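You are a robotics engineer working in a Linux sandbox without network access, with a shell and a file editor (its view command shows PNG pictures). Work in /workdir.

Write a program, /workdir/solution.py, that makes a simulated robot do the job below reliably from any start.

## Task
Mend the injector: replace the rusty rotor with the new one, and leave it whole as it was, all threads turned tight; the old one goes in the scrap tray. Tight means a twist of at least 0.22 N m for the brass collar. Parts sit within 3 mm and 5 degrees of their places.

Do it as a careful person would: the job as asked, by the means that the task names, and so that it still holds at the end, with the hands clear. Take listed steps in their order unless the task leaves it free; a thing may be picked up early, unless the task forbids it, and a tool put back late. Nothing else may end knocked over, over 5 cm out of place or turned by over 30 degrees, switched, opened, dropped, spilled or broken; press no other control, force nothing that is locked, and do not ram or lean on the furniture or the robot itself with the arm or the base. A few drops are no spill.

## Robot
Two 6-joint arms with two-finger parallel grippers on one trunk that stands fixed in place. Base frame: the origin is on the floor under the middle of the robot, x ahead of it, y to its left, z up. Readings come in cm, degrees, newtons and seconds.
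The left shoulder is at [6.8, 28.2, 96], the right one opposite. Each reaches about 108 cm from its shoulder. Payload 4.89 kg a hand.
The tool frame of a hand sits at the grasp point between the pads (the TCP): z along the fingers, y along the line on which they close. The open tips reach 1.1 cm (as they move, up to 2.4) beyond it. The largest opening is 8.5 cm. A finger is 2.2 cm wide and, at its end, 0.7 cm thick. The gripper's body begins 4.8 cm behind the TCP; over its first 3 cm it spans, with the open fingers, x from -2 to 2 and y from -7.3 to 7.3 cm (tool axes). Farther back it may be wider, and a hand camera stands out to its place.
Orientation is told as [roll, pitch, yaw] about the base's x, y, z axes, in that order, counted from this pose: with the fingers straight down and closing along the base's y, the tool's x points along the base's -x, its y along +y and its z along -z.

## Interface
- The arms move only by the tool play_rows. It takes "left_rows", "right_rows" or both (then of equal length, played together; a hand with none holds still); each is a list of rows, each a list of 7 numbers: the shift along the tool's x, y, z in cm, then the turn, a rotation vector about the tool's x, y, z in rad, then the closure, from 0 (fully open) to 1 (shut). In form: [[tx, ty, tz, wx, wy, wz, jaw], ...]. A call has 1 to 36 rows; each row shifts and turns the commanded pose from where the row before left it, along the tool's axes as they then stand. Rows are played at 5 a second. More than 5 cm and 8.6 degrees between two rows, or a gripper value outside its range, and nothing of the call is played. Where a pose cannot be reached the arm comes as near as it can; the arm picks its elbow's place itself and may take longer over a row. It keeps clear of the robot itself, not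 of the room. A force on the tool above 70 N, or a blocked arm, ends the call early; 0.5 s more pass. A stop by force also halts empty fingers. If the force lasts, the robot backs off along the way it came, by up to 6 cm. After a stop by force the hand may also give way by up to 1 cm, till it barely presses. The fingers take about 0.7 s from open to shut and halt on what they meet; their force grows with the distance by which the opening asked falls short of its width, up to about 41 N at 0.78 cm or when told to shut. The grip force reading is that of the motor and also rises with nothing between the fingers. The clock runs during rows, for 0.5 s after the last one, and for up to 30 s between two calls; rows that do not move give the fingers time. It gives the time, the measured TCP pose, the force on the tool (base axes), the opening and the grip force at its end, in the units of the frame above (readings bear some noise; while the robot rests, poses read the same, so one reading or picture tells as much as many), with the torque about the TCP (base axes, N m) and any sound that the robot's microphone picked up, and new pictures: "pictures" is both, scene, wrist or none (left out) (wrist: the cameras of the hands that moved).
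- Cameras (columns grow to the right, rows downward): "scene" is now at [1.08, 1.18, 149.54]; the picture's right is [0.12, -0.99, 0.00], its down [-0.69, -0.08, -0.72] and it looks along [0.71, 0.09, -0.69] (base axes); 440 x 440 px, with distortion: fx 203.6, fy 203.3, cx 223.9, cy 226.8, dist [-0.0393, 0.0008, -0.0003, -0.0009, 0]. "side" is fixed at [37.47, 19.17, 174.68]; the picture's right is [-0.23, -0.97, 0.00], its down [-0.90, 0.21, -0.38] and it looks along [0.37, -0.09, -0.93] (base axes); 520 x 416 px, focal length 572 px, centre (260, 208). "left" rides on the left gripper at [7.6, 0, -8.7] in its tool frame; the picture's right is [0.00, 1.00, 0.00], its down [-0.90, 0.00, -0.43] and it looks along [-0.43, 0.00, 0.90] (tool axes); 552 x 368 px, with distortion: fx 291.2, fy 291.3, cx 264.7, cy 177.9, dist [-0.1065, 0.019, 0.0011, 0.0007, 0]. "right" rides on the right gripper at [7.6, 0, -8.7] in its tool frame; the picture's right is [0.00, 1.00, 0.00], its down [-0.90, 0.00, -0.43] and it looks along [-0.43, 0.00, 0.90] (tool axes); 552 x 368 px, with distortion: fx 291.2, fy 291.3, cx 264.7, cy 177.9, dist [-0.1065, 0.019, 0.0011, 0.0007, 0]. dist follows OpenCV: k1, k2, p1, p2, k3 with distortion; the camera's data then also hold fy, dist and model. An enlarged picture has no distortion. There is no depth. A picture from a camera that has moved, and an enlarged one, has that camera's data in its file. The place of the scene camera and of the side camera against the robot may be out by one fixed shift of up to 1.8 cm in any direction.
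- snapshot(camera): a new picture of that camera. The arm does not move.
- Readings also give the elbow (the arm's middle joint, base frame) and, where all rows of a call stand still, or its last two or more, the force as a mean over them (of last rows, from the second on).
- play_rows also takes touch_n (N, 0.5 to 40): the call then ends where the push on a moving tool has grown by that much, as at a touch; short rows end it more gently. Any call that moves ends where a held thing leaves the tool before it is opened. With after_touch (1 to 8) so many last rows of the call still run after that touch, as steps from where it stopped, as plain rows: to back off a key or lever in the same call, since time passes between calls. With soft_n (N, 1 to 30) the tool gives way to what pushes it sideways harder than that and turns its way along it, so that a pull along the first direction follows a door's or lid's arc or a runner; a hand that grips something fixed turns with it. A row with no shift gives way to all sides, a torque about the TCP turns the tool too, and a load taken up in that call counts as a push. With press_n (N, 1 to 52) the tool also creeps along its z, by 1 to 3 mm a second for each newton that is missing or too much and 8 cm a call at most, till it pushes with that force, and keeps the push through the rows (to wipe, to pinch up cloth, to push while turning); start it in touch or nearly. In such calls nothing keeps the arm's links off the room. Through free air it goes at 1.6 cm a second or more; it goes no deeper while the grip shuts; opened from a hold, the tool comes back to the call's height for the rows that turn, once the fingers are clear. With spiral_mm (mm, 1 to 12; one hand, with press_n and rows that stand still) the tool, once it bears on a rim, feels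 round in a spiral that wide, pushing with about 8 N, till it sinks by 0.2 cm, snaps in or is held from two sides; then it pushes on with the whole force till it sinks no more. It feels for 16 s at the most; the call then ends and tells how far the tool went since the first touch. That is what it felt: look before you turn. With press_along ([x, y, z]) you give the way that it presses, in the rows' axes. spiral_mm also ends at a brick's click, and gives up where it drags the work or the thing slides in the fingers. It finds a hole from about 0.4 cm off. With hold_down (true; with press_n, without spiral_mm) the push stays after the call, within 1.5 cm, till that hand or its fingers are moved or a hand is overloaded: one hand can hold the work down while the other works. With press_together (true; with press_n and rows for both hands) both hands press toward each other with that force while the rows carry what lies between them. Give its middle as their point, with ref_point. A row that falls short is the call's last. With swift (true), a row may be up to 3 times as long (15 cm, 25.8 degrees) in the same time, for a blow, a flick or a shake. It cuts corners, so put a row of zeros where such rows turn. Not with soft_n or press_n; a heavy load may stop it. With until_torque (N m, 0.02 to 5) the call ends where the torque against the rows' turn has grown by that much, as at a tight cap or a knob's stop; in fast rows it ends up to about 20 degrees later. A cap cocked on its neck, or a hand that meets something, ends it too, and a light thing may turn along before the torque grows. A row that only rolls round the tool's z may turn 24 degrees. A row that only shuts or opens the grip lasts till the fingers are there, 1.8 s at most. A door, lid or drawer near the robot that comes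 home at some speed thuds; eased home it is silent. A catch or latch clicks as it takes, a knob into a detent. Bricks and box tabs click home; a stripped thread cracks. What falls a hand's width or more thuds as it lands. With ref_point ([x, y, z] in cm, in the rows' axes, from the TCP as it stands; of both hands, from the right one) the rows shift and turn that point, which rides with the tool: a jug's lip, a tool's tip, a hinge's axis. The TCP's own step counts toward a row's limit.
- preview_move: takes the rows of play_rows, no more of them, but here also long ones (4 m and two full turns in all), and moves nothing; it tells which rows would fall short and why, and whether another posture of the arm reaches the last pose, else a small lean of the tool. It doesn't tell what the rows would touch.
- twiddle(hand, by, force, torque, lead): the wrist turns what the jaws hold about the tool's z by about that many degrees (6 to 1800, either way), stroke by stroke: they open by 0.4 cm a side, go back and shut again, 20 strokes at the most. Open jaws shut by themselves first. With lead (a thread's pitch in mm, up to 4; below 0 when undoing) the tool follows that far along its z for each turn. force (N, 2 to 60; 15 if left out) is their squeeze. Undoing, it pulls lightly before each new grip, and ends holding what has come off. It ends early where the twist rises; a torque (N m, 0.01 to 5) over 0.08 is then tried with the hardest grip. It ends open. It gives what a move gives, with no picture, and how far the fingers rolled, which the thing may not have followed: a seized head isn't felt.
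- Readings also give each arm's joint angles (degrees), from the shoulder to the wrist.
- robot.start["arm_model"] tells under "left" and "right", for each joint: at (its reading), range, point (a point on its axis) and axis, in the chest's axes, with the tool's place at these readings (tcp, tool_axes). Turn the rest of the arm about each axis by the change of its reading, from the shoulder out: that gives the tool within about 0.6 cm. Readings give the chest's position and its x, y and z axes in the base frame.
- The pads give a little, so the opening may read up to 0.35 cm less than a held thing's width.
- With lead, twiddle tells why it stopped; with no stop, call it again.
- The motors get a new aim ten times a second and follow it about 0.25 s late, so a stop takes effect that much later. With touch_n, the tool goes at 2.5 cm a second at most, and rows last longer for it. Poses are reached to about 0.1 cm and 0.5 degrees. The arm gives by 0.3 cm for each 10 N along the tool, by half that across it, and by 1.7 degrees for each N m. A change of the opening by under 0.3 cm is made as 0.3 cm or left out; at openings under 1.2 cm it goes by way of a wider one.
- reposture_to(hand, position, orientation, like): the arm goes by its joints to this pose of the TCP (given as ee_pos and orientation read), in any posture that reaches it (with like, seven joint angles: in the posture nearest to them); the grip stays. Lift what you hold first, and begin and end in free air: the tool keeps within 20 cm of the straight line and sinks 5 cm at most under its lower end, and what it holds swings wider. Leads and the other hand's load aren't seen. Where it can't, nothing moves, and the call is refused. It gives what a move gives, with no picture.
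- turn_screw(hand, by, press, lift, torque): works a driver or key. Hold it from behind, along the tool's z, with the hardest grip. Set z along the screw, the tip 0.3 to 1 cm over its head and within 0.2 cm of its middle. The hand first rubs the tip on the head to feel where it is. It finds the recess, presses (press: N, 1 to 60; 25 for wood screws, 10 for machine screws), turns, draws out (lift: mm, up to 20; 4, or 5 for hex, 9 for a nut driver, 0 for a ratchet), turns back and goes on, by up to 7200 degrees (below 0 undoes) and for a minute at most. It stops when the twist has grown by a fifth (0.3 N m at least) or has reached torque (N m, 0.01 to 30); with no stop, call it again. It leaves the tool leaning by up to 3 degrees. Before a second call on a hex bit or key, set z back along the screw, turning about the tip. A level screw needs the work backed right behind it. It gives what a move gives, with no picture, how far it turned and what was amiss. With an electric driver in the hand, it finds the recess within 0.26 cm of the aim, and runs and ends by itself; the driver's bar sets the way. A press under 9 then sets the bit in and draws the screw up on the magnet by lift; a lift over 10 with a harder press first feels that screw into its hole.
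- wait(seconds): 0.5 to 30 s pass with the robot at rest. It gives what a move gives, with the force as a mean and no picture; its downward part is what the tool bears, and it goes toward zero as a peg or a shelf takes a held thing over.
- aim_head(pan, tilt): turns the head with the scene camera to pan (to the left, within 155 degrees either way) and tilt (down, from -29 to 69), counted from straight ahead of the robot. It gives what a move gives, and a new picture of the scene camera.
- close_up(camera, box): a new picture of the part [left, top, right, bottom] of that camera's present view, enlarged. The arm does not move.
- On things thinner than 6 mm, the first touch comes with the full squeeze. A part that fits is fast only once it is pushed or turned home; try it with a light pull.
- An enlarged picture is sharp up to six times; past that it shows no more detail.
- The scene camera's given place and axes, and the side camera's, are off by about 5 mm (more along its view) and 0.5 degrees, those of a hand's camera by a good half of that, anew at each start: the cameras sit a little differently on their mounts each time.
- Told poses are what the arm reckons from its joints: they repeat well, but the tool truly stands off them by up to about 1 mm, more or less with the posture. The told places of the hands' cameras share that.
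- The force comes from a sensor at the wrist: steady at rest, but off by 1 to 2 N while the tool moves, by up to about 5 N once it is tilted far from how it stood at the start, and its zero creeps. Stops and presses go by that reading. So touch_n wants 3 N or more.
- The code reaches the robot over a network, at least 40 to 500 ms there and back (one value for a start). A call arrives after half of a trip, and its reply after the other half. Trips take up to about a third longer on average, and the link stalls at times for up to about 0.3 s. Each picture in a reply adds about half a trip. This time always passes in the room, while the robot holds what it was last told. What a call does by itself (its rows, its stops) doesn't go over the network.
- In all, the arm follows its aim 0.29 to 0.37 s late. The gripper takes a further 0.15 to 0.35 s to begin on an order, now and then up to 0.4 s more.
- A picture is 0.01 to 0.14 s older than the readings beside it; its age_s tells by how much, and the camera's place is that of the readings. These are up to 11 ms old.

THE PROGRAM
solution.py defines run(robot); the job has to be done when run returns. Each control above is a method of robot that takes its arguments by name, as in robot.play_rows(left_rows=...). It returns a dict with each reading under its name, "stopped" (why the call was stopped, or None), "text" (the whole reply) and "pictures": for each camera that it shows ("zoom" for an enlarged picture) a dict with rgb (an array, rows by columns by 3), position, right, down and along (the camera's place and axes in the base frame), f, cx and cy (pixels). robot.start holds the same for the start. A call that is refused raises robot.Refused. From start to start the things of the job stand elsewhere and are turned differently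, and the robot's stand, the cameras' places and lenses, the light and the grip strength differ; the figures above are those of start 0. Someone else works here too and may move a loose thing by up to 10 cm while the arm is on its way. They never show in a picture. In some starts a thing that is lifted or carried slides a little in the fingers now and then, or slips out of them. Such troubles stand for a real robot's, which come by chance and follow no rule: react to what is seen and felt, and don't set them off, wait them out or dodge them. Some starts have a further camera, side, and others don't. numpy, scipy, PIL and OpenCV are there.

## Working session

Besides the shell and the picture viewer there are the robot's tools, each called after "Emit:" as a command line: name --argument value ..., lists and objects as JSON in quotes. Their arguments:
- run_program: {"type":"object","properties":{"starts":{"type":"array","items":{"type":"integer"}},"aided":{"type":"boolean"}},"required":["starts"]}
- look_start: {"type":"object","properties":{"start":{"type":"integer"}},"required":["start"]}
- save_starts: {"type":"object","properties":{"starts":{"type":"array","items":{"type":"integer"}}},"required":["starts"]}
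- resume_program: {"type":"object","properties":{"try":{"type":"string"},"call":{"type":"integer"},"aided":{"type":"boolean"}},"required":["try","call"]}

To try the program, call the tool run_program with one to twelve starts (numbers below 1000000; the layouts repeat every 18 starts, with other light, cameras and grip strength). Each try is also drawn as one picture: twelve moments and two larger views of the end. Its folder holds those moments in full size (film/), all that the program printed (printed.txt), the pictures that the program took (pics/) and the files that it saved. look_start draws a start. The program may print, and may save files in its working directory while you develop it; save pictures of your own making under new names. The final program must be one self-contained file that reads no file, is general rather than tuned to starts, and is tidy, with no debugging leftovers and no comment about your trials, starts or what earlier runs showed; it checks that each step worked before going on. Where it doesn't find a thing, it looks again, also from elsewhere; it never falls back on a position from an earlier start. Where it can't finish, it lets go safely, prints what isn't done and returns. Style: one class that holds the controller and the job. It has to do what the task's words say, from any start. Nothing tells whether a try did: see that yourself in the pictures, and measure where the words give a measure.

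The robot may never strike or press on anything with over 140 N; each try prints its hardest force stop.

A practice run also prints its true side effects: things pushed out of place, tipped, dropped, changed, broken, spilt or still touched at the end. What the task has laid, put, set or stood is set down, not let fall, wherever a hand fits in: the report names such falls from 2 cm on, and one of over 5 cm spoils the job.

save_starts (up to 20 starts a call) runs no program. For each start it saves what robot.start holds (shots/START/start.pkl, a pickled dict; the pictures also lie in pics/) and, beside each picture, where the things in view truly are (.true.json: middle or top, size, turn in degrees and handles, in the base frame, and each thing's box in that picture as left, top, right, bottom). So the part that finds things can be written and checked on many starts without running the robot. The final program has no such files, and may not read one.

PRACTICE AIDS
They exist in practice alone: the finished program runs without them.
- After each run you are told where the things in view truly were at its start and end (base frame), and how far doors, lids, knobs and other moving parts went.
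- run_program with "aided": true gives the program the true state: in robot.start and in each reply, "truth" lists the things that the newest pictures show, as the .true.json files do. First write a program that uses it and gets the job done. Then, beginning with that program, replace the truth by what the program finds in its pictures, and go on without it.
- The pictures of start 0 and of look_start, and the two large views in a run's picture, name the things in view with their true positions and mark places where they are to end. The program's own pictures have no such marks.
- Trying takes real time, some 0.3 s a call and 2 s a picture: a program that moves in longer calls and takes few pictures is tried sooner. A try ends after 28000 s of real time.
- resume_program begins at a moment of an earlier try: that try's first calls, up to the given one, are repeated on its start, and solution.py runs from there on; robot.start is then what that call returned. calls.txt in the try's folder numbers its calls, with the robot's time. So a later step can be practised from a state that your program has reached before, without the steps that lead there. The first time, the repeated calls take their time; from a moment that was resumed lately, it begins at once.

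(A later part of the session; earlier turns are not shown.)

```bash
cd /workdir; cut -c1-900 runs/006_start0/printed.txt | head -60
```

```text
6 err [ 0.01  0.03 -0.01] [-0.09  0.2  -0.02] 1.9 None
8 err [0.02 0.06 0.01] [-0.03  0.09  0.14] 4.2 None
8 err [ 0.01 -0.   -0.02] [-0.09  0.2  -0.02] 6.6 None
3 err [0.03 0.01 0.01] [ 0.13  0.27 -0.15] 7.9 None
3 err [0.02 0.05 0.03] [-0.19  0.12  0.09] 9.2 None
3 err [ 0.02 -0.04  0.03] [0.1  0.02 0.02] 10.7 None
same
1 err [ 0.05 -0.    0.01] [0.08 0.12 0.02] 11.6 None
1 err [ 0.05 -0.    0.02] [0.1  0.02 0.02] 12.5 None
1 err [ 0.05 -0.    0.02] [0.1  0.02 0.02] 13.4 None
small shift
1 err [0.02 0.03 0.02] [0.1  0.02 0.02] 14.3 None
1 err [ 0.03  0.   -0.02] [0.08 0.12 0.02] 15.3 None
1 err [-0.02  0.03  0.06] [0.1  0.02 0.02] 16.2 None
1 err [ 0.05  0.04 -0.01] [0.1  0.02 0.02] 17.1 None
1 err [ 0.03  0.06 -0.01] [0.1  0.02 0.02] 18.0 None
1 err [0.06 0.04 0.01] [0.1  0.02 0.02] 18.9 None
1cm shift
1 err [ 0.03 -0.03 -0.04] [0.08 0.12 0.02] 19.9 None
1 err [-0.01  0.05  0.03] [0.08 0.12 0.02] 20.8 None
1 err [ 0.02  0.   -0.02] [0.1  0.02 0.02] 21.7 None
1 err [-0.01  0.02  0.03] [0.1  0.02 0.02] 22.6 None
1 err [-0.03 -0.    0.01] [0.1  0.02 0.02] 23.5 None
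1 err [ 0.01  0.01 -0.01] [0.08 0.12 0.02] 24.4 None
5cm shift
1 err [-0.   -0.03 -0.01] [0.2  0.04 0.02] 25.4 None
1 err [-0.02  0.01 -0.04] [0.2  0.04 0.02] 26.3 None
1 err [ 0.04  0.   -0.07] [ 0.    0.   -0.08] 27.2 None
1 err [ 0.06 -0.03 -0.  ] [0.1  0.02 0.02] 28.1 None
1 err [0.05 0.01 0.02] [-0.02  0.1   0.02] 29.0 None
1 err [ 0.03 -0.04  0.03] [ 0.1   0.02 -0.08] 29.9 None
small turn
1 err [ 0.04 -0.04  0.01] [-0.06  0.03 -0.06] 30.9 None
1 err [ 0.03 -0.04  0.01] [-0.06  0.02 -0.16] 31.8 None
1 err [ 0.03 -0.04  0.01] [-0.03 -0.06 -0.23] 32.7 None
1 err [ 0.02  0.04 -0.01] [-0.17  0.08  0.19] 33.6 None
1 err [ 0.02 -0.   -0.  ] [ 0.07 -0.   -0.05] 34.5 None
1 err [ 0.02  0.01 -0.01] [-0.15 -0.19 -0.2 ] 35.5 None
{'stopped': None, 'text': 'right hand would fall short: row 3, 4 (row 3: joint 3 at its end (1 is at the shoulder); short by 14.2 cm and 2.0 degrees; no clear posture reaches the last pose from here)', 'right hand would fall short': 'row 3, 4 (row 3: joint 3 at its end (1 is at the shoulder); short by 14.2 cm and 2.0 degrees; no clear posture reaches the last pose from here)', 'truth': [{'name': 'new rotor', 'centre': [64.0, -6.7, 79.6], 'size': [2.1, 2.1, 11.2], 'yaw': -135.0, 'tilt': 0, 'foot_top_z': [74.0, 85.2]}, {'name': 'injector outlet', 'centre': [74.2, 4.2, 88.6], 'size': [3.9, 3.8, 5.6], 'yaw': -135.0, 'tilt': 0, 'foot_top_z': [85.8, 91.4]}, {'name': 'brass collar', 'centre': [74.2, 4.2, 85.7], 'size': [5.6, 5.5, 2.2], 'yaw': -135.0, 'tilt': 0, 'foot_top_z': [84.6, 86.8]}, {'name': 'worm scrap', 'top': [72.8, 23.3, 74.4], 'size': [15.4, 9.4], 'yaw': -133.0}, {'name': 'scrap tra
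{'stopped': None, 'text': 'every row is in reach', 'every row is in reach': '', 'truth': [{'name': 'new rotor', 'centre': [64.0, -6.7, 79.6], 'size': [2.1, 2.1, 11.2], 'yaw': -135.0, 'tilt': 0, 'foot_top_z': [74.0, 85.2]}, {'name': 'injector outlet', 'centre': [74.2, 4.2, 88.6], 'size': [3.9, 3.8, 5.6], 'yaw': -135.0, 'tilt': 0, 'foot_top_z': [85.8, 91.4]}, {'name': 'brass collar', 'centre': [74.2, 4.2, 85.7], 'size': [5.6, 5.5, 2.2], 'yaw': -135.0, 'tilt': 0, 'foot_top_z': [84.6, 86.8]}, {'name': 'worm scrap', 'top': [72.8, 23.3, 74.4], 'size': [15.4, 9.4], 'yaw': -133.0}, {'name': 'scrap tray', 'centre': [72.8, 23.3, 75.7], 'size': [16.0, 10.0, 3.5], 'yaw': -133.0, 'tilt': 0, 'foot_top_z': [74.0, 77.5]}], 'pictures': {}}
8 8.05 36.9
6 6.05 38.6
5.5 5.52 40.1
3 3.04 41.6
1.8 1.84 43.2
1 1.03 44.7
{'stopped': None, 'clock': 45.8, 'left_ee_pos': [56.58, 31.5, 112.41], 'left_orientation': [0.0, 0.0, 0.0], 'left_force': [-0.2, 0.0, -0.5], 'left_ft_torque': [-0.03, 0.03, 0.0], 'left_width': 8.51, 'left_grasp_force': 0.0, 'left_joint angles': [-3.3, 1.0, 0.0, 91.8, 92.8, 90.0, -3.3], 'left_elbow': [6.82, 41.29, 138.51], 'right_ee_pos': [50.29, -10.49, 111.79], 'right_orientation': [0.4, 0.0, 11.9], 'right_force': [-0.1, -0.1, -0.3], 'right_ft_torque': [0.02, -0.01, -0.01], 'right_width': 1.03, 'right_grasp_force': 0.2, 'right_joint angles': [21.0, 4.7, 0.0, 88.8, 93.5, 89.6, 9.1], 'right_elbow': [8.99, -40.1, 138.38], 'chest position': [-0.0, 0.0, 96.0], 'chest axes': [[1.0, 0.0, 0.0], [0.0, 1.0, 0.0], [0.0, 0.0, 1.0]], 'head pan, tilt': [-0.1, 40.0], 'truth': [{'name': 'new rotor', 'centre': [64.0, -6.7, 79.6], 'size': [2.1, 2.1, 11.2], 'yaw': -135.0, 'tilt': 0, 'foot_top_z': [74.0, 8
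4.25 times; it has an f, cx and cy of its own {'position': array([ 1.5500e+00, -1.0000e-02,  1.5025e+02]), 'right': array([-0.0012, -1.    ,  0.    ]), 'down': array([-6.426e-01,  7.000e-04, -7.662e-01]), 'along': array([ 0.7662, -0.0009, -0.6426]), 'f': 865.4, 'cx': 541.9, 'cy': 662.4, 'age_s': 0.021, 'rgb': (440, 440, 3)} ['stopped', 'text', '4.25 times; it has an f, cx and cy of its own', 'truth', 'pictures']
3.57 times; it has an f, cx and cy of its own {'position': array([ 42.9 , -12.16, 120.45]), 'right': array([-0.2064,  0.9785,  0.0098]), 'down': array([0.8836, 0.182 , 0.4315]), 'along': array([ 0.4204,  0.0977, -0.9021]), 'f': 1038.8, 'cx': 791.5, 'cy': 290.9, 'age_s': 0.036, 'rgb': (372, 552, 3)}
taken {'position': array([ 42.9 , -12.16, 120.45]), 'right': array([-0.2064,  0.9785,  0.0098]), 'down': array([0.8836, 0.182 , 0.4315]), 'along': array([ 0.4204,  0.0977, -0.9021]), 'f': 291.2, 'cx': 264.7, 'cy': 177.9, 'fy': 291.3, 'dist': array([-0.1065,  0.019 ,  0.0011,  0.0007,  0.    ]), 'model': 'radial', 'age_s': 0.046, 'rgb': (368, 552, 3)}
```

```bash
cd /workdir; cat > dev/v1.py <<'EOF'
import numpy as np, cv2, pickle
from scipy.spatial.transform import Rotation as Rot
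R0 = np.diag([-1.0, 1.0, -1.0]); UP = np.array([0, 0, 1.0])
def tool(yaw, pitch=0.0, roll=0.0): return Rot.from_euler('xyz', [roll, pitch, yaw], degrees=True).as_matrix() @ R0
class Lost(Exception): pass
class Job:
    def __init__(s, robot):
        s.r = robot; s.last = robot.start; s.h = 'right'; s.k = 0
        s.aim = {h: s.pose(h) for h in ('left', 'right')}
        s.jaw = {'left': 0.0, 'right': 0.0}
        s.T = {}
    def pose(s, h=None):
        h = h or s.h
        r, p, y = s.last[h + '_orientation']
        return np.array(s.last[h + '_ee_pos']), tool(y, p, r)
    def rows(s, h, way, step, ang):
        p0, Ra = s.aim[h]; out = []; poses = [(p0, Ra)]
        for p, R in way:
            p = np.array(p, float)
            rv = Rot.from_matrix(Ra.T @ R).as_rotvec()
            n = max(1, int(np.ceil(max(np.linalg.norm(p - p0) / step, np.degrees(np.linalg.norm(rv)) / ang))))
            for i in range(n):
                out.append([*map(float, poses[-1][1].T @ (p - p0) / n), *map(float, rv / n), s.jaw[h]])
                poses.append((p0 + (p - p0) * (i + 1) / n, Ra @ Rot.from_rotvec(rv * (i + 1) / n).as_matrix()))
            p0, Ra = p, R
        return out, poses
    def path(s, way, step=4.0, ang=7.5, h=None, **k):
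        h = h or s.h
        rows, poses = s.rows(h, way, step, ang)
        for i in range(0, len(rows), 36):
            s.last = s.r.play_rows(**{h + '_rows': rows[i:i + 36]}, **k)
            if s.last['stopped']:
                s.aim[h] = s.pose(h)
                if 'as was asked' not in s.last['stopped']: s.show('STOP')
                if 'left the tool' in s.last['stopped']: raise Lost()
                return True
        s.aim[h] = poses[-1]
        return False
    def go(s, p, R=None, **k): return s.path([(p, s.aim[k.get('h', s.h)][1] if R is None else R)], **k)
    def grip(s, w):
        s.jaw[s.h] = float(np.clip(1 - w / 8.5, 0, 1))
        s.last = s.r.play_rows(**{s.h + '_rows': [[0, 0, 0, 0, 0, 0, s.jaw[s.h]]]})
    def show(s, tag=''):
        l = s.last; h = s.h
        print(tag, 't', l['clock'], l[h + '_ee_pos'], l[h + '_orientation'], 'F', l[h + '_force'], 'T', l[h + '_ft_torque'], 'w', l[h + '_width'], 'gf', l[h + '_grasp_force'], (l['stopped'] or '')[:90])
        known = ('clock', 'left_', 'right_', 'chest', 'head pan', 'right joints', 'stopped in')
        e = [x for x in l['text'].split('\n') if not x.startswith(known)]
        if e: print('    >>', ' | '.join(e))
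    def see(s, tag, *names):
        r = s.r.snapshot(camera=s.h); s.k += 1
        cv2.imwrite(f'{s.k:02d}_{tag}.png', r['pictures'][s.h]['rgb'][:, :, ::-1])
        T = {t['name']: t for t in r['truth']}; s.T.update(T)
        s.show(tag)
        for n, t in T.items():
            if any(x in n for x in names): print('      ', n, t.get('centre', t.get('top')), 'yaw', t['yaw'], 'tilt', t.get('tilt'), t.get('foot_top_z'), 'rel', np.round(s.pose()[1].T @ (t.get('centre', t.get('top')) - s.pose()[0]), 1))
    def xy(s, n): return np.array([*s.T[n].get('centre', s.T[n].get('top'))[:2], 0.0])
    def twiddle(s, **k):
        s.last = s.r.twiddle(hand=s.h, **k); s.aim[s.h] = s.pose(); s.show('twiddle')
        s.jaw[s.h] = 1.0 if s.last[s.h + '_grasp_force'] > 5 else float(1 - s.last[s.h + '_width'] / 8.5)
    def job(s):
        s.T = {t['name']: t for t in s.r.start['truth']}
        inj = s.xy('brass collar'); Y = -45
        s.go([42, 45, 115], h='left')
        s.path([(inj + 108 * UP - [6, 0, 0], tool(Y)), (inj + 96 * UP, tool(Y - 60))])
        s.go(inj + 87.1 * UP, step=2, touch_n=6); s.grip(0); s.see('collar', 'collar')
        s.twiddle(by=-120, force=30, torque=1.0, lead=-2)
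        for i in range(2):
            s.twiddle(by=-1500, force=20, lead=-2)
            if 'come off' in (s.last['stopped'] or ''): break
        s.see('off', 'collar', 'outlet')
        s.go(s.aim[s.h][0] - [0, 0, 1.0], step=.3, touch_n=3); s.grip(7.5); s.see('rel', 'collar', 'outlet')
        s.path([(inj + 89.7 * UP, s.aim[s.h][1]), (inj + 89.7 * UP, tool(Y))]); s.grip(0); s.see('outlet', 'collar', 'outlet')
        s.go(inj + 94.5 * UP, step=1); s.see('lift', 'collar', 'outlet')
        spot = inj + np.array([-14.0, 3.0, 0])
        s.path([(spot + 94.5 * UP, tool(Y)), (spot + 80 * UP, tool(Y))], step=2.5); s.see('carried', 'collar', 'outlet')
        s.go(spot + 76 * UP, step=.3, touch_n=6); s.see('down', 'collar', 'outlet'); s.grip(5.5)
        s.go(spot + 96 * UP); s.see('parked', 'collar', 'outlet', 'rusty')
        th = 65; Rg = tool(Y, -th); d = Rg[:, 2]
        g = inj + 87.95 * UP - 1.0 * d
        s.grip(4.5)
        s.path([(g - 5 * d + 6 * UP, Rg), (g - 5 * d, Rg)]); s.see('pre', 'rusty')
        s.go(g, step=1, touch_n=5); s.grip(0); s.see('rusty', 'rusty')
        s.go(g + 10.5 * UP, step=1.5); s.see('pulled', 'rusty', 'scrap')
        tray = s.xy('worm scrap'); a = s.T['worm scrap']['yaw'] + 180; u = np.array([np.cos(np.radians(a)), np.sin(np.radians(a)), 0])
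        off = Rg.T @ (inj + 82.6 * UP - g)
        Rl = tool(a + 180, 90 - th)
        Rm = tool(Y, 90 - th)
        way = [(inj + np.array([-5, 5, 97]), Rm), (tray - 4 * u + 92 * UP, tool(a + 180 - 360 + 45, 90 - th))]
        Rl = tool(a - 180, 90 - th)
        way = [(inj + np.array([-3, 6, 98]), Rm), (tray - 6 * u + 90 * UP, Rl), (tray + 78.5 * UP - Rl @ off, Rl)]
        print(s.r.preview_move(right_rows=s.rows(s.h, way, 100, 90)[0])['text'])
        s.path(way, step=2.5, ang=6); s.see('over', 'rusty', 'scrap')
        s.go(tray + 74 * UP - Rl @ off, step=.3, touch_n=4); s.see('laid', 'rusty', 'scrap')
        s.grip(3.5); s.go(s.aim[s.h][0] + 12 * UP); s.see('left', 'rusty', 'scrap')
        rot = s.xy('new rotor')
        s.path([(inj + np.array([-8, 6, 98]), tool(Y)), (rot + 96 * UP, tool(Y)), (rot + 91 * UP, tool(Y))]); s.see('new', 'new'); rot = s.xy('new rotor')
        s.go(rot + 91 * UP); s.go(rot + 85.9 * UP, step=2, touch_n=5); s.grip(0); s.see('newgrip', 'new')
        s.go(rot + 99.5 * UP, step=2); s.see('newup', 'new')
        s.go(inj + 99.5 * UP, step=2.5); s.see('newover', 'new')
        s.go(inj + 87.5 * UP, step=.5, touch_n=5); s.see('newin', 'new')
        s.grip(5.5); s.go(inj + 95 * UP); s.see('newdone', 'new')
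        s.path([(spot + 95 * UP, tool(Y)), (spot + 86 * UP, tool(Y))]); s.see('outlet2', 'collar', 'outlet'); spot = s.xy('injector outlet')
        s.go(spot + 86 * UP); s.go(spot + 78.6 * UP, step=2, touch_n=5); s.grip(0); s.see('outletgrip', 'collar', 'outlet')
        s.go(spot + 95.2 * UP, step=2); s.see('outletup', 'collar', 'outlet')
        s.go(inj + 95.2 * UP, step=2.5); s.see('outletover', 'collar', 'outlet')
        s.go(inj + 89 * UP, step=.4, touch_n=6); s.see('outletin', 'collar', 'outlet')
        s.grip(7.5); s.go(inj + 91 * UP, tool(Y + 60)); s.go(inj + 87.5 * UP, step=1, touch_n=5); s.see('collar2', 'collar', 'outlet')
        for i in range(2):
            s.twiddle(by=1700, force=20, lead=2, torque=0.4); s.see('tight', 'collar', 'outlet')
            if s.last['stopped']: break
        s.grip(8.5); s.go(inj + 105 * UP); s.see('end', 'collar', 'outlet', 'rotor')
def run(robot):
    j = Job(robot)
    try: j.job()
    except Lost:
        j.see('LOST', 'collar', 'outlet', 'rotor')
        j.last = robot.wait(seconds=3); j.see('LOST2', 'collar', 'outlet', 'rotor')
        j.grip(8.5)
EOF
cp dev/v1.py solution.py
```

```text
(no output)
```

Emit:
run_program --starts '[0]' --aided true

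```text
start 0: the program ran to its end; ended at 340 s after 78 calls; force stops 0; side effects: none; picture: runs/007_start0/film.png
truly, at the start (base frame, cm): new rotor middle [64.0, -6.7, 79.6], turned -135.0 degrees; injector outlet middle [74.2, 4.2, 88.6], turned -135.0 degrees; brass collar middle [74.2, 4.2, 85.7], turned -135.0 degrees; worm scrap top [72.8, 23.3, 74.4], turned -133.0 degrees; scrap tray middle [72.8, 23.3, 75.7], turned -133.0 degrees
truly, at the end (base frame, cm): new rotor middle [61.4, 10.9, 75.0], turned -115.0 degrees; injector outlet middle [74.2, 4.2, 88.6], turned -135.0 degrees; brass collar middle [74.2, 4.2, 85.7], turned 173.0 degrees; worm scrap top [71.8, 23.8, 74.4], turned -139.0 degrees; injector leaflet middle [88.1, -6.6, 87.3], turned -135.0 degrees; scrap tray middle [71.8, 23.8, 75.7], turned -139.0 degrees; air vent middle [99.8, 29.0, 77.8], turned -135.0 degrees
 0.1, -44.9] F [0.8, 0.7, -2.8] T [-0.12, 0.12, 0.0] w 3.2 gf 40.7 
       injector outlet [74.2, 4.2, 93.4] yaw -135.0 tilt 0 [90.6, 96.2] rel [-0.  -0.   1.8]
       brass collar [74.2, 4.1, 90.5] yaw 175.0 tilt 0 [89.4, 91.6] rel [-0.1 -0.1  4.7]
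outletin t 239.2 [74.23, 4.21, 90.36] [0.5, 0.1, -44.9] F [-0.4, 0.6, 0.9] T [-0.11, -0.02, 0.02] w 3.2 gf 40.5 stopped in row 15 (right hand): the force on the tool changed by as much as was asked; the
       injector outlet [74.2, 4.2, 88.6] yaw -135.0 tilt 0 [85.8, 91.4] rel [ 0.  -0.   1.8]
       brass collar [74.2, 4.2, 86.3] yaw 174.0 tilt 0 [85.2, 87.4] rel [ 0.  -0.1  4.1]
collar2 t 245.4 [74.27, 4.2, 87.47] [-0.1, -0.1, 14.7] F [-0.2, 0.7, 0.2] T [-0.1, -0.02, 0.0] w 7.57 gf 0.1 
       injector outlet [74.2, 4.2, 88.6] yaw -135.0 tilt 0 [85.8, 91.4] rel [ 0.1  0.  -1.1]
       brass collar [74.2, 4.2, 86.3] yaw 174.0 tilt 0 [85.2, 87.4] rel [0.1 0.  1.2]
twiddle t 312.5 [74.15, 4.31, 87.04] [1.2, -0.5, -125.1] F [0.0, 0.0, 0.3] T [-0.01, -0.01, 0.02] w 6.99 gf 0.2 
    >> fingers rolled: 1040.0 | strokes: 7
tight t 312.5 [74.15, 4.31, 87.04] [1.2, -0.5, -125.1] F [0.0, 0.0, 0.3] T [-0.01, -0.01, 0.02] w 6.99 gf 0.2 
    >> fingers rolled: 1040.0 | strokes: 7
       injector outlet [74.2, 4.2, 88.6] yaw -135.0 tilt 0 [85.8, 91.4] rel [-0.1  0.1 -1.6]
       brass collar [74.2, 4.2, 85.8] yaw -147.0 tilt 0 [84.7, 86.9] rel [-0.1  0.1  1.2]
twiddle t 336.4 [74.14, 4.27, 87.02] [-0.2, 0.5, 70.2] F [0.6, 0.1, 0.2] T [-0.01, 0.1, 0.0] w 6.92 gf 0.2 the twist at the wrist rose to the torque asked for
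    >> fingers rolled: 28.0 | strokes: 2 | stopped: the twist at the wrist rose to the torque asked for
tight t 336.4 [74.14, 4.27, 87.02] [-0.2, 0.5, 70.2] F [0.6, 0.1, 0.2] T [-0.01, 0.1, 0.0] w 6.92 gf 0.2 the twist at the wrist rose to the torque asked for
    >> fingers rolled: 28.0 | strokes: 2 | stopped: the twist at the wrist rose to the torque asked for
       injector outlet [74.2, 4.2, 88.6] yaw -135.0 tilt 0 [85.8, 91.4] rel [ 0.1 -0.1 -1.6]
       brass collar [74.2, 4.2, 85.7] yaw 173.0 tilt 0 [84.6, 86.8] rel [ 0.  -0.1  1.3]
end t 339.6 [74.15, 4.27, 104.98] [-0.2, 0.5, 70.2] F [0.7, 0.1, 0.1] T [-0.03, 0.09, 0.0] w 8.51 gf 0.1 
       new rotor [61.4, 10.9, 75.0] yaw -115.0 tilt 90 [73.7, 76.4] rel [-2.2 14.3 29.9]
       injector outlet [74.2, 4.2, 88.6] yaw -135.0 tilt 0 [85.8, 91.4] rel [-0.1 -0.  16.4]
       brass collar [74.2, 4.2, 85.7] yaw 173.0 tilt 0 [84.6, 86.8] rel [-0.1 -0.  19.3]
```

```bash
cd /workdir; cut -c1-200 runs/007_start0/printed.txt | head -48
```

```text
collar t 12.3 [74.16, 4.28, 87.15] [-0.2, 0.0, -104.9] F [0.2, 0.6, 0.7] T [-0.06, 0.03, 0.0] w 5.52 gf 40.8 
       brass collar [74.2, 4.2, 85.7] yaw -135.0 tilt 0 [84.6, 86.8] rel [-0.1  0.1  1.4]
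twiddle t 23.6 [74.21, 4.33, 87.21] [-0.3, 0.0, 14.8] F [0.1, 0.6, -0.1] T [-0.1, 0.01, 0.01] w 6.97 gf 0.1 
    >> fingers rolled: -120.0 | strokes: 2
twiddle t 92.6 [74.21, 4.29, 87.7] [-0.8, -0.5, 174.5] F [0.2, 0.3, -0.8] T [-0.06, 0.03, -0.02] w 6.97 gf 0.0 
    >> fingers rolled: -880.0 | strokes: 6
twiddle t 161.5 [74.19, 4.26, 88.0] [0.7, -0.2, 67.6] F [0.0, 0.4, 0.1] T [-0.06, 0.01, 0.0] w 6.99 gf 0.0 
    >> fingers rolled: -418.0 | strokes: 7
off t 161.5 [74.19, 4.26, 88.0] [0.7, -0.2, 67.6] F [0.0, 0.4, 0.1] T [-0.06, 0.01, 0.0] w 6.99 gf 0.0 
    >> fingers rolled: -418.0 | strokes: 7
       injector outlet [74.3, 4.2, 88.6] yaw -135.0 tilt 0 [85.8, 91.4] rel [ 0.  -0.1 -0.6]
       brass collar [74.2, 4.2, 86.3] yaw 175.0 tilt 0 [85.2, 87.4] rel [ 0.1 -0.1  1.7]
rel t 164.5 [74.17, 4.26, 87.08] [0.7, -0.2, 67.5] F [0.2, -0.3, 0.5] T [0.05, 0.02, 0.01] w 7.47 gf 0.1 
       injector outlet [74.3, 4.2, 88.6] yaw -135.0 tilt 0 [85.8, 91.4] rel [ 0.  -0.1 -1.5]
       brass collar [74.2, 4.2, 86.3] yaw 175.0 tilt 0 [85.2, 87.4] rel [ 0.  -0.1  0.8]
outlet t 170.6 [74.14, 4.21, 89.81] [0.2, 0.1, -45.0] F [0.6, -0.7, -0.4] T [0.08, 0.14, 0.0] w 3.2 gf 41.4 
       injector outlet [74.2, 4.2, 88.6] yaw -135.0 tilt 0 [85.8, 91.4] rel [-0.1  0.   1.2]
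       brass collar [74.2, 4.2, 86.3] yaw 175.0 tilt 0 [85.2, 87.4] rel [-0.1  0.   3.5]
lift t 172.4 [74.14, 4.2, 94.57] [0.2, 0.1, -45.0] F [-0.1, 0.1, -2.7] T [-0.03, -0.03, 0.01] w 3.2 gf 40.8 
       injector outlet [74.2, 4.2, 93.4] yaw -135.0 tilt 0 [90.6, 96.2] rel [-0.   0.   1.2]
       brass collar [74.3, 4.2, 90.5] yaw 175.0 tilt 0 [89.4, 91.6] rel [-0.1  0.1  4.1]
carried t 175.7 [60.14, 7.2, 80.05] [0.0, 0.2, -44.9] F [0.4, 0.3, -2.3] T [-0.05, 0.06, 0.02] w 3.2 gf 40.9 
       injector outlet [60.2, 7.2, 78.8] yaw -135.0 tilt 0 [76.0, 81.6] rel [-0.   0.   1.2]
       brass collar [60.2, 7.2, 75.9] yaw 175.0 tilt 0 [74.8, 77.0] rel [-0.1  0.   4.1]
down t 178.0 [60.18, 7.23, 78.44] [0.0, 0.2, -44.9] F [0.1, -0.2, 0.0] T [0.05, -0.01, 0.0] w 3.2 gf 40.7 stopped in row 8 (right hand): the force on the tool changed by as much as was asked; the 
       injector outlet [60.2, 7.2, 77.2] yaw -135.0 tilt 0 [74.4, 80.1] rel [-0.  -0.   1.2]
       brass collar [60.2, 7.2, 75.1] yaw 175.0 tilt 0 [74.0, 76.2] rel [-0.  -0.   3.3]
parked t 181.3 [60.12, 7.23, 95.97] [0.0, 0.2, -44.9] F [0.3, 0.1, -0.2] T [-0.02, 0.06, -0.02] w 5.52 gf 0.0 
       injector outlet [60.2, 7.2, 76.8] yaw -135.0 tilt 0 [74.0, 79.6] rel [-0.1  0.  19.2]
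       brass collar [60.2, 7.2, 75.1] yaw 175.0 tilt 0 [74.0, 76.2] rel [-0.2  0.  20.9]
pre t 185.7 [70.27, 8.05, 90.48] [-0.2, -65.2, -45.2] F [-1.0, 2.4, -0.6] T [-0.19, -0.08, -0.09] w 4.53 gf 0.0 
       rusty rotor [74.2, 4.2, 82.6] yaw -135.0 tilt 0 [77.0, 88.2] rel [4.8 0.1 8.3]
rusty t 188.2 [70.7, 7.65, 90.2] [-0.2, -65.2, -45.1] F [-1.4, 2.4, -1.5] T [-0.29, -0.19, -0.09] w 0.0 gf 32.7 
       rusty rotor [74.2, 4.2, 82.6] yaw -135.0 tilt 0 [77.0, 88.2] rel [4.8 0.1 7.6]
pulled t 190.5 [70.65, 7.66, 100.74] [-0.2, -65.1, -45.1] F [-1.0, 2.2, -0.9] T [-0.22, -0.1, -0.11] w 0.0 gf 33.0 
       rusty rotor [74.2, 4.2, 82.6] yaw -135.0 tilt 0 [77.0, 88.2] rel [14.4  0.1 12.1]
       worm scrap [72.8, 23.3, 74.4] yaw -133.0 tilt None None rel [27.9 12.6  2.4]
       scrap tray [72.8, 23.3, 75.7] yaw -133.0 tilt 0 [74.0, 77.5] rel [26.7 12.6  1.8]
every row is in reach
over t 198.5 [66.05, 21.9, 81.25] [0.0, 25.0, -133.3] F [-0.3, -0.5, -0.8] T [0.12, -0.07, 0.0] w 0.0 gf 33.1 
       worm scrap [72.8, 23.3, 74.4] yaw -133.0 tilt None None rel [2.2 4.  8.6]
       scrap tray [72.8, 23.3, 75.7] yaw -133.0 tilt 0 [74.0, 77.5] rel [2.8 4.  7.4]
laid t 201.0 [66.08, 21.87, 79.3] [0.0, 24.9, -133.3] F [-0.2, -0.1, 0.2] T [0.06, -0.09, 0.0] w 0.0 gf 32.5 stopped in row 9 (right hand): the force on the tool changed by as much as was asked; the 
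       worm scrap [72.9, 23.3, 74.4] yaw -133.0 tilt None None rel [3.1 4.  6.9]
       scrap tray [72.9, 23.3, 75.7] yaw -133.0 tilt 0 [74.0, 77.5] rel [3.7 4.  5.7]
left t 203.9 [66.04, 21.87, 91.29] [0.0, 24.9, -133.3] F [-0.5, 0.0, -1.2] T [0.05, -0.12, -0.05] w 3.47 gf 0.0 
       rusty rotor [74.2, 4.2, 82.6] yaw -135.0 tilt 0 [77.0, 88.2] rel [-10.2  18.1   4.8]
       worm scrap [71.8, 23.8, 74.4] yaw -139.0 tilt None None rel [-2.3  2.9 17.6]
```

```bash
cd /workdir; cut -c1-200 runs/007_start0/printed.txt | sed -n 48,72p; cat runs/007_start0/calls.txt | tr '\n' ';' | cut -c1-1800; ls runs/007_start0
```

```text
       worm scrap [71.8, 23.8, 74.4] yaw -139.0 tilt None None rel [-2.3  2.9 17.6]
       scrap tray [71.8, 23.8, 75.7] yaw -139.0 tilt 0 [74.0, 77.5] rel [-1.7  2.9 16.4]
new t 208.7 [63.97, -6.82, 91.02] [-0.1, -0.1, -44.9] F [-0.4, -0.1, -0.3] T [0.01, -0.05, 0.01] w 3.47 gf 0.0 
       new rotor [64.0, -6.7, 79.6] yaw -135.0 tilt 0 [74.0, 85.2] rel [ 0.1  0.1 11.4]
newgrip t 213.8 [63.99, -6.78, 85.96] [-0.1, -0.1, -44.9] F [0.1, 0.3, 0.8] T [-0.05, 0.03, 0.01] w 1.79 gf 41.3 
       new rotor [64.0, -6.7, 79.6] yaw -135.0 tilt 0 [74.0, 85.2] rel [0.1 0.1 6.4]
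newup t 216.0 [63.94, -6.78, 99.54] [-0.1, -0.1, -44.9] F [0.6, 0.5, -2.4] T [-0.09, 0.08, 0.01] w 1.79 gf 40.3 
       new rotor [63.9, -6.7, 93.2] yaw -135.0 tilt 0 [87.6, 98.8] rel [0.1 0.  6.3]
newover t 218.1 [74.03, 4.02, 99.67] [-1.5, -0.2, -44.9] F [-3.7, -4.5, 2.4] T [-0.57, 0.59, 0.02] w 1.89 gf 41.1 
       new rotor [73.6, 3.5, 93.3] yaw -135.0 tilt 8 [87.6, 99.0] rel [-0.  -0.5  6.4]
newin t 219.8 [74.16, 4.22, 98.08] [-0.4, -0.2, -44.9] F [-0.5, 0.1, -1.6] T [-0.11, 0.03, 0.0] w 1.77 gf 40.7 stopped in row 6 (right hand): the force on the tool changed by as much as was asked; the
       new rotor [74.8, 3.4, 91.7] yaw -145.0 tilt 12 [86.0, 97.4] rel [-1.  -0.1  6.4]
newdone t 222.4 [74.2, 4.21, 95.04] [0.1, -0.2, -44.9] F [0.4, 0.5, 0.0] T [-0.07, 0.07, 0.0] w 5.52 gf 0.1 
       new rotor [61.4, 10.9, 75.0] yaw -115.0 tilt 90 [73.7, 76.4] rel [13.9 -4.3 20. ]
outlet2 t 224.7 [60.24, 7.25, 85.88] [0.5, 0.1, -44.9] F [-0.2, 0.4, -0.6] T [-0.06, -0.01, 0.01] w 5.52 gf 0.0 
       injector outlet [60.2, 7.2, 76.8] yaw -135.0 tilt 0 [74.0, 79.6] rel [-0.  -0.1  9.1]
       brass collar [60.2, 7.2, 75.1] yaw 175.0 tilt 0 [74.0, 76.2] rel [-0.  -0.2 10.8]
outletgrip t 230.9 [60.27, 7.26, 78.52] [0.5, 0.1, -44.9] F [0.2, -0.2, 0.5] T [-0.01, 0.09, 0.02] w 3.2 gf 40.7 
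       injector outlet [60.3, 7.3, 76.8] yaw -135.0 tilt 0 [74.0, 79.6] rel [0.  0.  1.7]
       brass collar [60.2, 7.2, 75.1] yaw 175.0 tilt 0 [74.0, 76.2] rel [ 0.  -0.1  3.4]
outletup t 233.5 [60.21, 7.23, 95.09] [0.5, 0.1, -44.9] F [0.5, 0.0, -2.5] T [0.0, 0.08, 0.01] w 3.2 gf 40.5 
       injector outlet [60.2, 7.3, 93.4] yaw -135.0 tilt 0 [90.5, 96.2] rel [0.1 0.  1.7]
       brass collar [60.2, 7.2, 90.5] yaw 175.0 tilt 0 [89.3, 91.6] rel [-0.  -0.1  4.6]
outletover t 235.5 [74.2, 4.21, 95.18] [0.5, 0.1, -44.9] F [0.8, 0.7, -2.8] T [-0.12, 0.12, 0.0] w 3.2 gf 40.7 
       injector outlet [74.2, 4.2, 93.4] yaw -135.0 tilt 0 [90.6, 96.2] rel [-0.  -0.   1.8]
1 1.9 s play_rows;2 5.8 s play_rows;3 10.1 s play_rows;4 12.3 s play_rows;5 12.4 s snapshot;6 23.6 s twiddle;7 92.6 s twiddle;8 161.5 s twiddle;9 161.6 s snapshot;10 163.2 s play_rows;11 164.5 s play_rows;12 164.5 s snapshot;13 168.7 s play_rows;14 170.6 s play_rows;15 170.7 s snapshot;16 172.4 s play_rows;17 172.5 s snapshot;18 175.7 s play_rows;19 175.7 s snapshot;20 178.0 s play_rows;21 178.1 s snapshot;22 179.6 s play_rows;23 181.3 s play_rows;24 181.4 s snapshot;25 182.8 s play_rows;26 185.7 s play_rows;27 185.7 s snapshot;28 186.7 s play_rows;29 188.2 s play_rows;30 188.3 s snapshot;31 190.5 s play_rows;32 190.5 s snapshot;33 190.8 s preview_move;34 198.5 s play_rows;35 198.5 s snapshot;36 201.0 s play_rows;37 201.0 s snapshot;38 202.6 s play_rows;39 203.9 s play_rows;40 204.0 s snapshot;41 208.7 s play_rows;42 208.8 s snapshot;43 209.7 s play_rows;44 212.5 s play_rows;45 213.8 s play_rows;46 213.9 s snapshot;47 216.0 s play_rows;48 216.1 s snapshot;49 218.1 s play_rows;50 218.1 s snapshot;51 219.8 s play_rows;52 220.0 s snapshot;53 221.5 s play_rows;54 222.4 s play_rows;55 222.5 s snapshot;56 224.7 s play_rows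;57 224.8 s snapshot;58 225.7 s play_rows;59 229.4 s play_rows;60 230.9 s play_rows;61 231.0 s snapshot;62 233.5 s play_rows;63 233.6 s snapshot;64 235.5 s play_rows;65 235.6 s snapshot;66 239.2 s play_rows;67 239.3 s snapshot;68 241.0 s play_rows;69 243.3 s play_rows;70 245.4 s play_rows;71 245.5 s snapshot;72 312.5 s twiddle;73 312.5 s snapshot;74 336.4 s twiddle;75 336.5 s snapshot;76 337.9 s play_rows;77 339.6 s play_rows;78 339.7 s snapshot;
01_collar.png
02_off.png
03_rel.png
04_outlet.png
05_lift.png
06_carried.png
07_down.png
08_parked.png
09_pre.png
10_rusty.png
11_pulled.png
12_over.png
13_laid.png
14_left.png
15_new.png
16_newgrip.png
17_newup.png
18_newover.png
19_newin.png
20_newdone.png
21_outlet2.png
22_outletgrip.png
23_outletup.png
24_outletover.png
25_outletin.png
26_collar2.png
27_tight.png
28_tight.png
29_end.png
calls.txt
film
film.png
pics
printed.txt
solution.py
```

View /workdir/runs/007_start0/film.png

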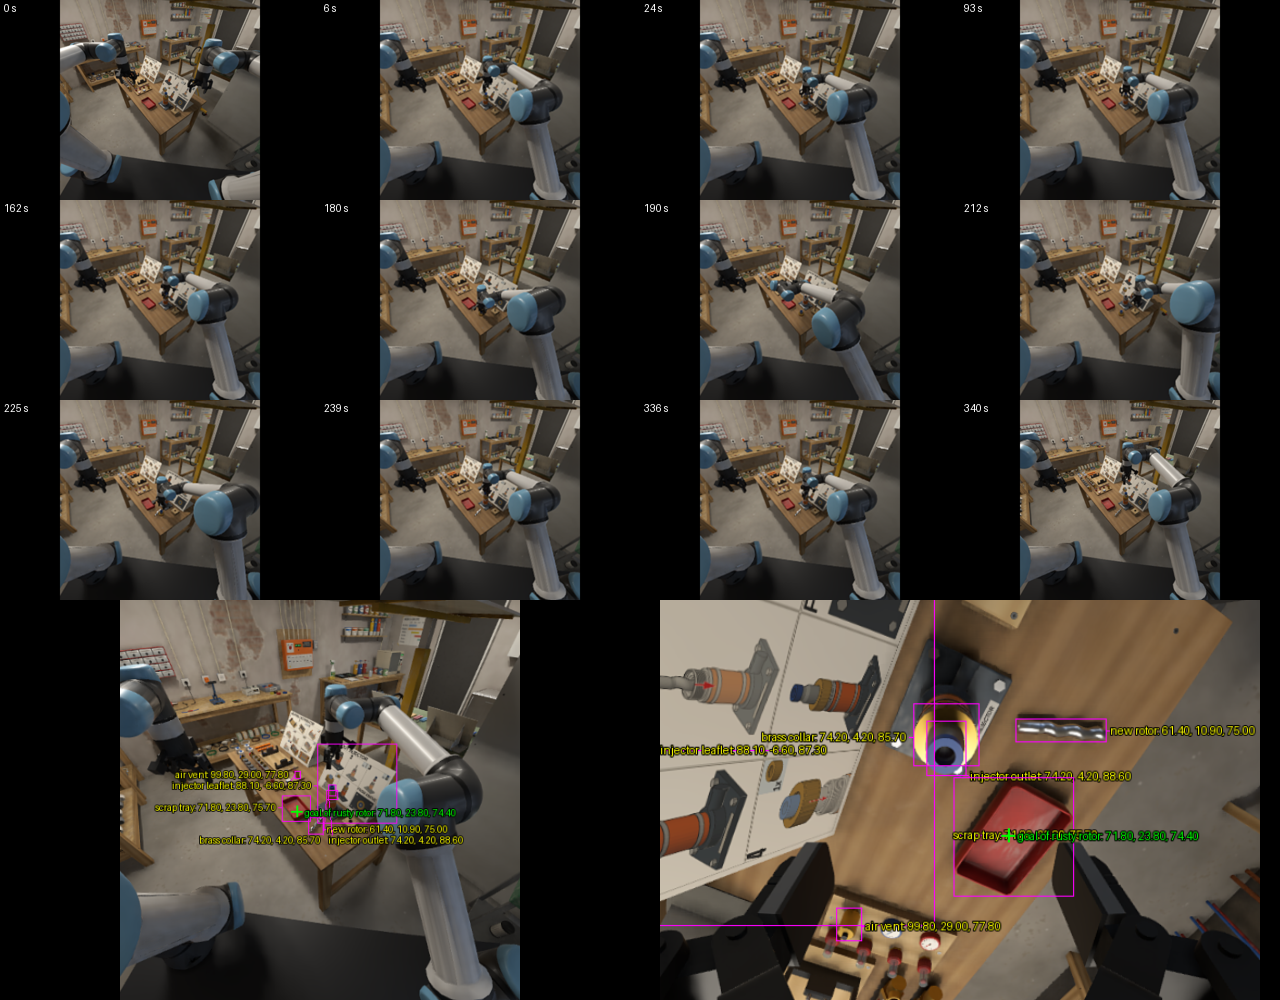

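```bash
cd /workdir
python3 - <<'EOF'
src=open('/workdir/dev/v1.py').read()
base=src[:src.index('    def job(s):')]
open('/workdir/dev/v1base.py','w').write(base)
EOF
cat > dev/e6.py <<'EOF'
    def job(s):
        s.last = s.r.wait(seconds=0.5); s.aim = {h: s.pose(h) for h in ('left', 'right')}; s.jaw['right'] = 1 - 4.5 / 8.5
        inj = np.array([74.2, 4.2, 0]); Y = -45
        th = 65; Rg = tool(Y, -th); d = Rg[:, 2]
        g = inj + 87.95 * UP - 1.0 * d
        s.see('pre', 'rusty')
        s.go(g, step=1, touch_n=5); print(repr(s.last['stopped']), s.last['text'])
        s.see('a', 'rusty')
def run(robot): Job(robot).job()
EOF
cat dev/v1base.py dev/e6.py > solution.py
```

```text
(no output)
```

Emit:
resume_program --try "007_start0" --call 27 --aided true

```text
start 0: the program ran to its end; ended at 188 s after 4 calls; force stops 0; side effects: none; picture: runs/008_start0/film.png
truly, at the start (base frame, cm): new rotor middle [64.0, -6.7, 79.6], turned -135.0 degrees; injector outlet middle [74.2, 4.2, 88.6], turned -135.0 degrees; brass collar middle [74.2, 4.2, 85.7], turned -135.0 degrees; worm scrap top [72.8, 23.3, 74.4], turned -133.0 degrees; scrap tray middle [72.8, 23.3, 75.7], turned -133.0 degrees
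truly, at the end (base frame, cm): new rotor middle [64.0, -6.7, 79.6], turned -135.0 degrees; injector outlet middle [60.2, 7.2, 76.8], turned -135.0 degrees; brass collar middle [60.2, 7.2, 75.1], turned 175.0 degrees; rusty rotor middle [74.2, 4.2, 82.6], turned -135.0 degrees; worm scrap top [72.8, 23.3, 74.4], turned -133.0 degrees; scrap tray middle [72.8, 23.3, 75.7], turned -133.0 degrees; injector leaflet middle [88.1, -6.6, 87.3], turned -135.0 degrees; air vent middle [99.8, 29.0, 77.8], turned -135.0 degrees; blue thermometer middle [94.8, 34.0, 75.6], turned -135.0 degrees; red thermometer middle [89.9, 38.9, 75.6], turned -135.0 degrees; flow meter middle [100.9, 36.1, 77.7], turned -135.0 degrees; flow meter middle [97.0, 40.1, 77.7], turned -135.0 degrees; flow meter middle [104.9, 32.2, 77.7], turned -135.0 degrees; flow meter middle [93.0, 44.0, 77.7], turned -135.0 degrees
pre t 186.8 [70.27, 8.05, 90.47] [-0.2, -65.2, -45.1] F [-0.8, 2.5, -0.5] T [-0.18, -0.06, -0.12] w 4.53 gf 0.1 
       rusty rotor [74.2, 4.2, 82.6] yaw -135.0 tilt 0 [77.0, 88.2] rel [4.8 0.1 8.3]
None clock: 188.1
left_ee_pos: [42.01, 45.02, 114.97]
left_orientation: [0.0, 0.0, 0.0]
left_force: [-0.8, -0.7, 0.0]
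left_ft_torque: [0.11, -0.07, -0.01]
left_width: 8.51
left_grasp_force: 0.1
left_joint angles: [-26.6, -21.4, 0.0, 106.1, 84.7, 90.0, -26.6]
left_elbow: [-7.5, 34.4, 135.59]
right_ee_pos: [70.68, 7.62, 90.2]
right_orientation: [-0.2, -65.1, -45.1]
right_force: [-1.6, 2.0, -1.1]
right_ft_torque: [-0.2, -0.18, -0.03]
right_width: 4.53
right_grasp_force: 0.1
right_joint angles: [43.5, 58.1, 0.0, 60.1, 120.6, 155.1, 87.2]
right_elbow: [31.69, -16.59, 118.51]
right hand out of reach, approached as far as the arm can: row 2 (row 2: the arm would meet the robot's body; short by 0.8 cm and 0.0 degrees)
right joints allow a turn about the tool's z of: [90.0, 0.0]
chest position: [-0.0, 0.0, 96.0]
chest axes: [[1.0, 0.0, 0.0], [0.0, 1.0, 0.0], [0.0, 0.0, 1.0]]
head pan, tilt: [7.0, 44.0]
a t 188.1 [70.68, 7.62, 90.2] [-0.2, -65.1, -45.1] F [-1.6, 2.0, -1.1] T [-0.2, -0.18, -0.03] w 4.53 gf 0.1 
    >> right hand out of reach, approached as far as the arm can: row 2 (row 2: the arm would meet the robot's body; short by 0.8 cm and 0.0 degrees)
       rusty rotor [74.2, 4.2, 82.6] yaw -135.0 tilt 0 [77.0, 88.2] rel [4.8 0.1 7.7]
```

```bash
cd /workdir
python3 - <<'EOF'
s=open('/workdir/dev/v1base.py').read()
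s=s.replace("""                return True
        s.aim[h] = poses[-1]""","""                return True
            if 'out of reach' in s.last['text']:
                s.show('REACH'); raise Lost()
        s.aim[h] = poses[-1]""")
s+='''    def roll(s, deg, rise, per=24.0, **k):
        n = int(np.ceil(abs(deg) / per)); p, R = s.aim[s.h]
        s.last = s.r.play_rows(**{s.h + '_rows': [[0, 0, -rise / n, 0, 0, float(np.radians(-deg / n)), s.jaw[s.h]]] * n}, **k)
        s.aim[s.h] = (p + rise * -R[:, 2], R @ Rot.from_rotvec([0, 0, np.radians(-deg)]).as_matrix())
        if s.last['stopped']: s.aim[s.h] = s.pose()
        return s.last['stopped']
'''
open('/workdir/dev/v1base.py','w').write(s)
EOF
cat > dev/v2.py <<'EOF'
    def job(s):
        s.T = {t['name']: t for t in s.r.start['truth']}
        inj = s.xy('brass collar'); Y = 0
        s.go([42, 45, 115], h='left')
        s.path([(inj + 108 * UP - [6, 0, 0], tool(Y)), (inj + 96 * UP, tool(-105))]); s.grip(6.8)
        s.go(inj + 87.1 * UP, step=2, touch_n=6)
        for i in range(8):
            s.grip(0); f0 = s.last['right_force'][2]
            s.roll(270, 0.15); s.show('stroke')
            s.go(s.aim[s.h][0] + 0.3 * UP); f1 = s.last['right_force'][2]; s.see('pull', 'collar')
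            s.go(s.aim[s.h][0] - 0.3 * UP)
            s.grip(6.8)
            if f1 > -4: break
            s.roll(-270, 0)
        s.see('rel', 'collar', 'outlet')
        s.roll(-165, 2); s.go(inj + 89.7 * UP, tool(Y)); s.grip(0); s.see('outlet', 'collar', 'outlet')
        s.go(inj + 94.5 * UP, step=1); s.see('lift', 'collar', 'outlet')
        spot = inj + np.array([-14.0, 3.0, 0])
        s.path([(spot + 94.5 * UP, tool(Y)), (spot + 80 * UP, tool(Y))], step=2.5); s.see('carried', 'collar', 'outlet')
        s.go(spot + 76 * UP, step=.3, touch_n=6); s.see('down', 'collar', 'outlet'); s.grip(5.5)
        s.go(spot + 96 * UP); s.see('parked', 'collar', 'outlet', 'rusty')
        th = 70; Rg = tool(5, -th); d = Rg[:, 2]
        g = inj + 87.85 * UP - 1.2 * d
        s.grip(4.5)
        s.path([(g - 5 * d + 6 * UP, Rg), (g - 5 * d, Rg)]); s.see('pre', 'rusty')
        s.go(g, step=1, touch_n=5); s.grip(0); s.see('rusty', 'rusty')
        s.go(g + 10.5 * UP, step=1.5); s.see('pulled', 'rusty', 'scrap tray')
        tray = s.xy('worm scrap'); a = s.T['worm scrap']['yaw'] + 180 + 15; u = np.array([np.cos(np.radians(a)), np.sin(np.radians(a)), 0])
        off = Rg.T @ (inj + 82.6 * UP - g)
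        Rl = tool(a - 180, 90 - th)
        way = [(inj + np.array([-4, 7, 97]), tool(-10, -40)), (inj + np.array([-6, 11, 90]), tool(-50, 90 - th)), (tray + 84 * UP - Rl @ off, Rl)]
        s.path(way, step=2.5, ang=6); s.see('over', 'rusty', 'scrap tray')
        tray = s.xy('worm scrap'); s.go(tray + 80 * UP - Rl @ off)
        s.go(tray + 74 * UP - Rl @ off, step=.4, touch_n=4); s.see('laid', 'rusty', 'scrap tray')
        s.grip(3.3); s.go(s.aim[s.h][0] + 12 * UP); s.see('left', 'rusty', 'scrap tray')
        rot = s.xy('new rotor')
        s.path([(inj + np.array([-8, 6, 98]), tool(-60)), (rot + 96 * UP, tool(Y)), (rot + 91 * UP, tool(Y))]); s.see('new', 'new'); rot = s.xy('new rotor')
        s.go(rot + 91 * UP); s.go(rot + 85.9 * UP, step=2, touch_n=5); s.grip(0); s.see('newgrip', 'new')
        s.go(rot + 99.5 * UP, step=2); s.see('newup', 'new')
        s.go(inj + 99.5 * UP, step=2.5); s.see('newover', 'new')
        s.go(inj + 87.5 * UP, step=.5, touch_n=5); s.see('newin', 'new')
        if s.pose()[0][2] > 90.5: raise Lost()
        s.grip(5.5); s.go(inj + 95 * UP); s.see('newdone', 'new')
        s.path([(spot + 95 * UP, tool(Y)), (spot + 86 * UP, tool(Y))]); s.see('outlet2', 'collar', 'outlet'); spot = s.xy('injector outlet')
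        s.go(spot + 86 * UP); s.go(spot + 78.6 * UP, step=2, touch_n=5); s.grip(0); s.see('outletgrip', 'collar', 'outlet')
        s.go(spot + 95.2 * UP, step=2); s.see('outletup', 'collar', 'outlet')
        s.go(inj + 95.2 * UP, step=2.5); s.see('outletover', 'collar', 'outlet')
        s.go(inj + 89 * UP, step=.4, touch_n=6); s.see('outletin', 'collar', 'outlet')
        s.grip(6.8); s.go(inj + 91 * UP, tool(0)); s.roll(165, 0); s.go(inj + 87.6 * UP, step=1, touch_n=5); s.see('collar2', 'collar', 'outlet')
        for i in range(7):
            s.grip(0)
            stop = s.roll(-270, -0.15, per=16, until_torque=0.12); s.see('run', 'collar')
            if stop: break
            s.grip(6.8); s.roll(270, 0)
        s.grip(6.8); s.roll(60, 0); s.see('free', 'collar'); s.grip(0); s.see('grip', 'collar')
        for i in range(FINE):
            s.roll(-8, 0, per=4); s.see('fine', 'collar')
            if abs(s.last['right_ft_torque'][2]) > LIMIT: break
        s.grip(8.5); s.go(inj + 105 * UP); s.see('end', 'collar', 'outlet', 'rotor')
FINE, LIMIT = 25, 1.5
def run(robot):
    j = Job(robot)
    try: j.job()
    except Lost:
        j.see('LOST', 'collar', 'outlet', 'rotor')
        j.last = robot.wait(seconds=3); j.see('LOST2', 'collar', 'outlet', 'rotor')
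        j.grip(8.5)
EOF
cat dev/v1base.py dev/v2.py > solution.py
```

```text
(no output)
```

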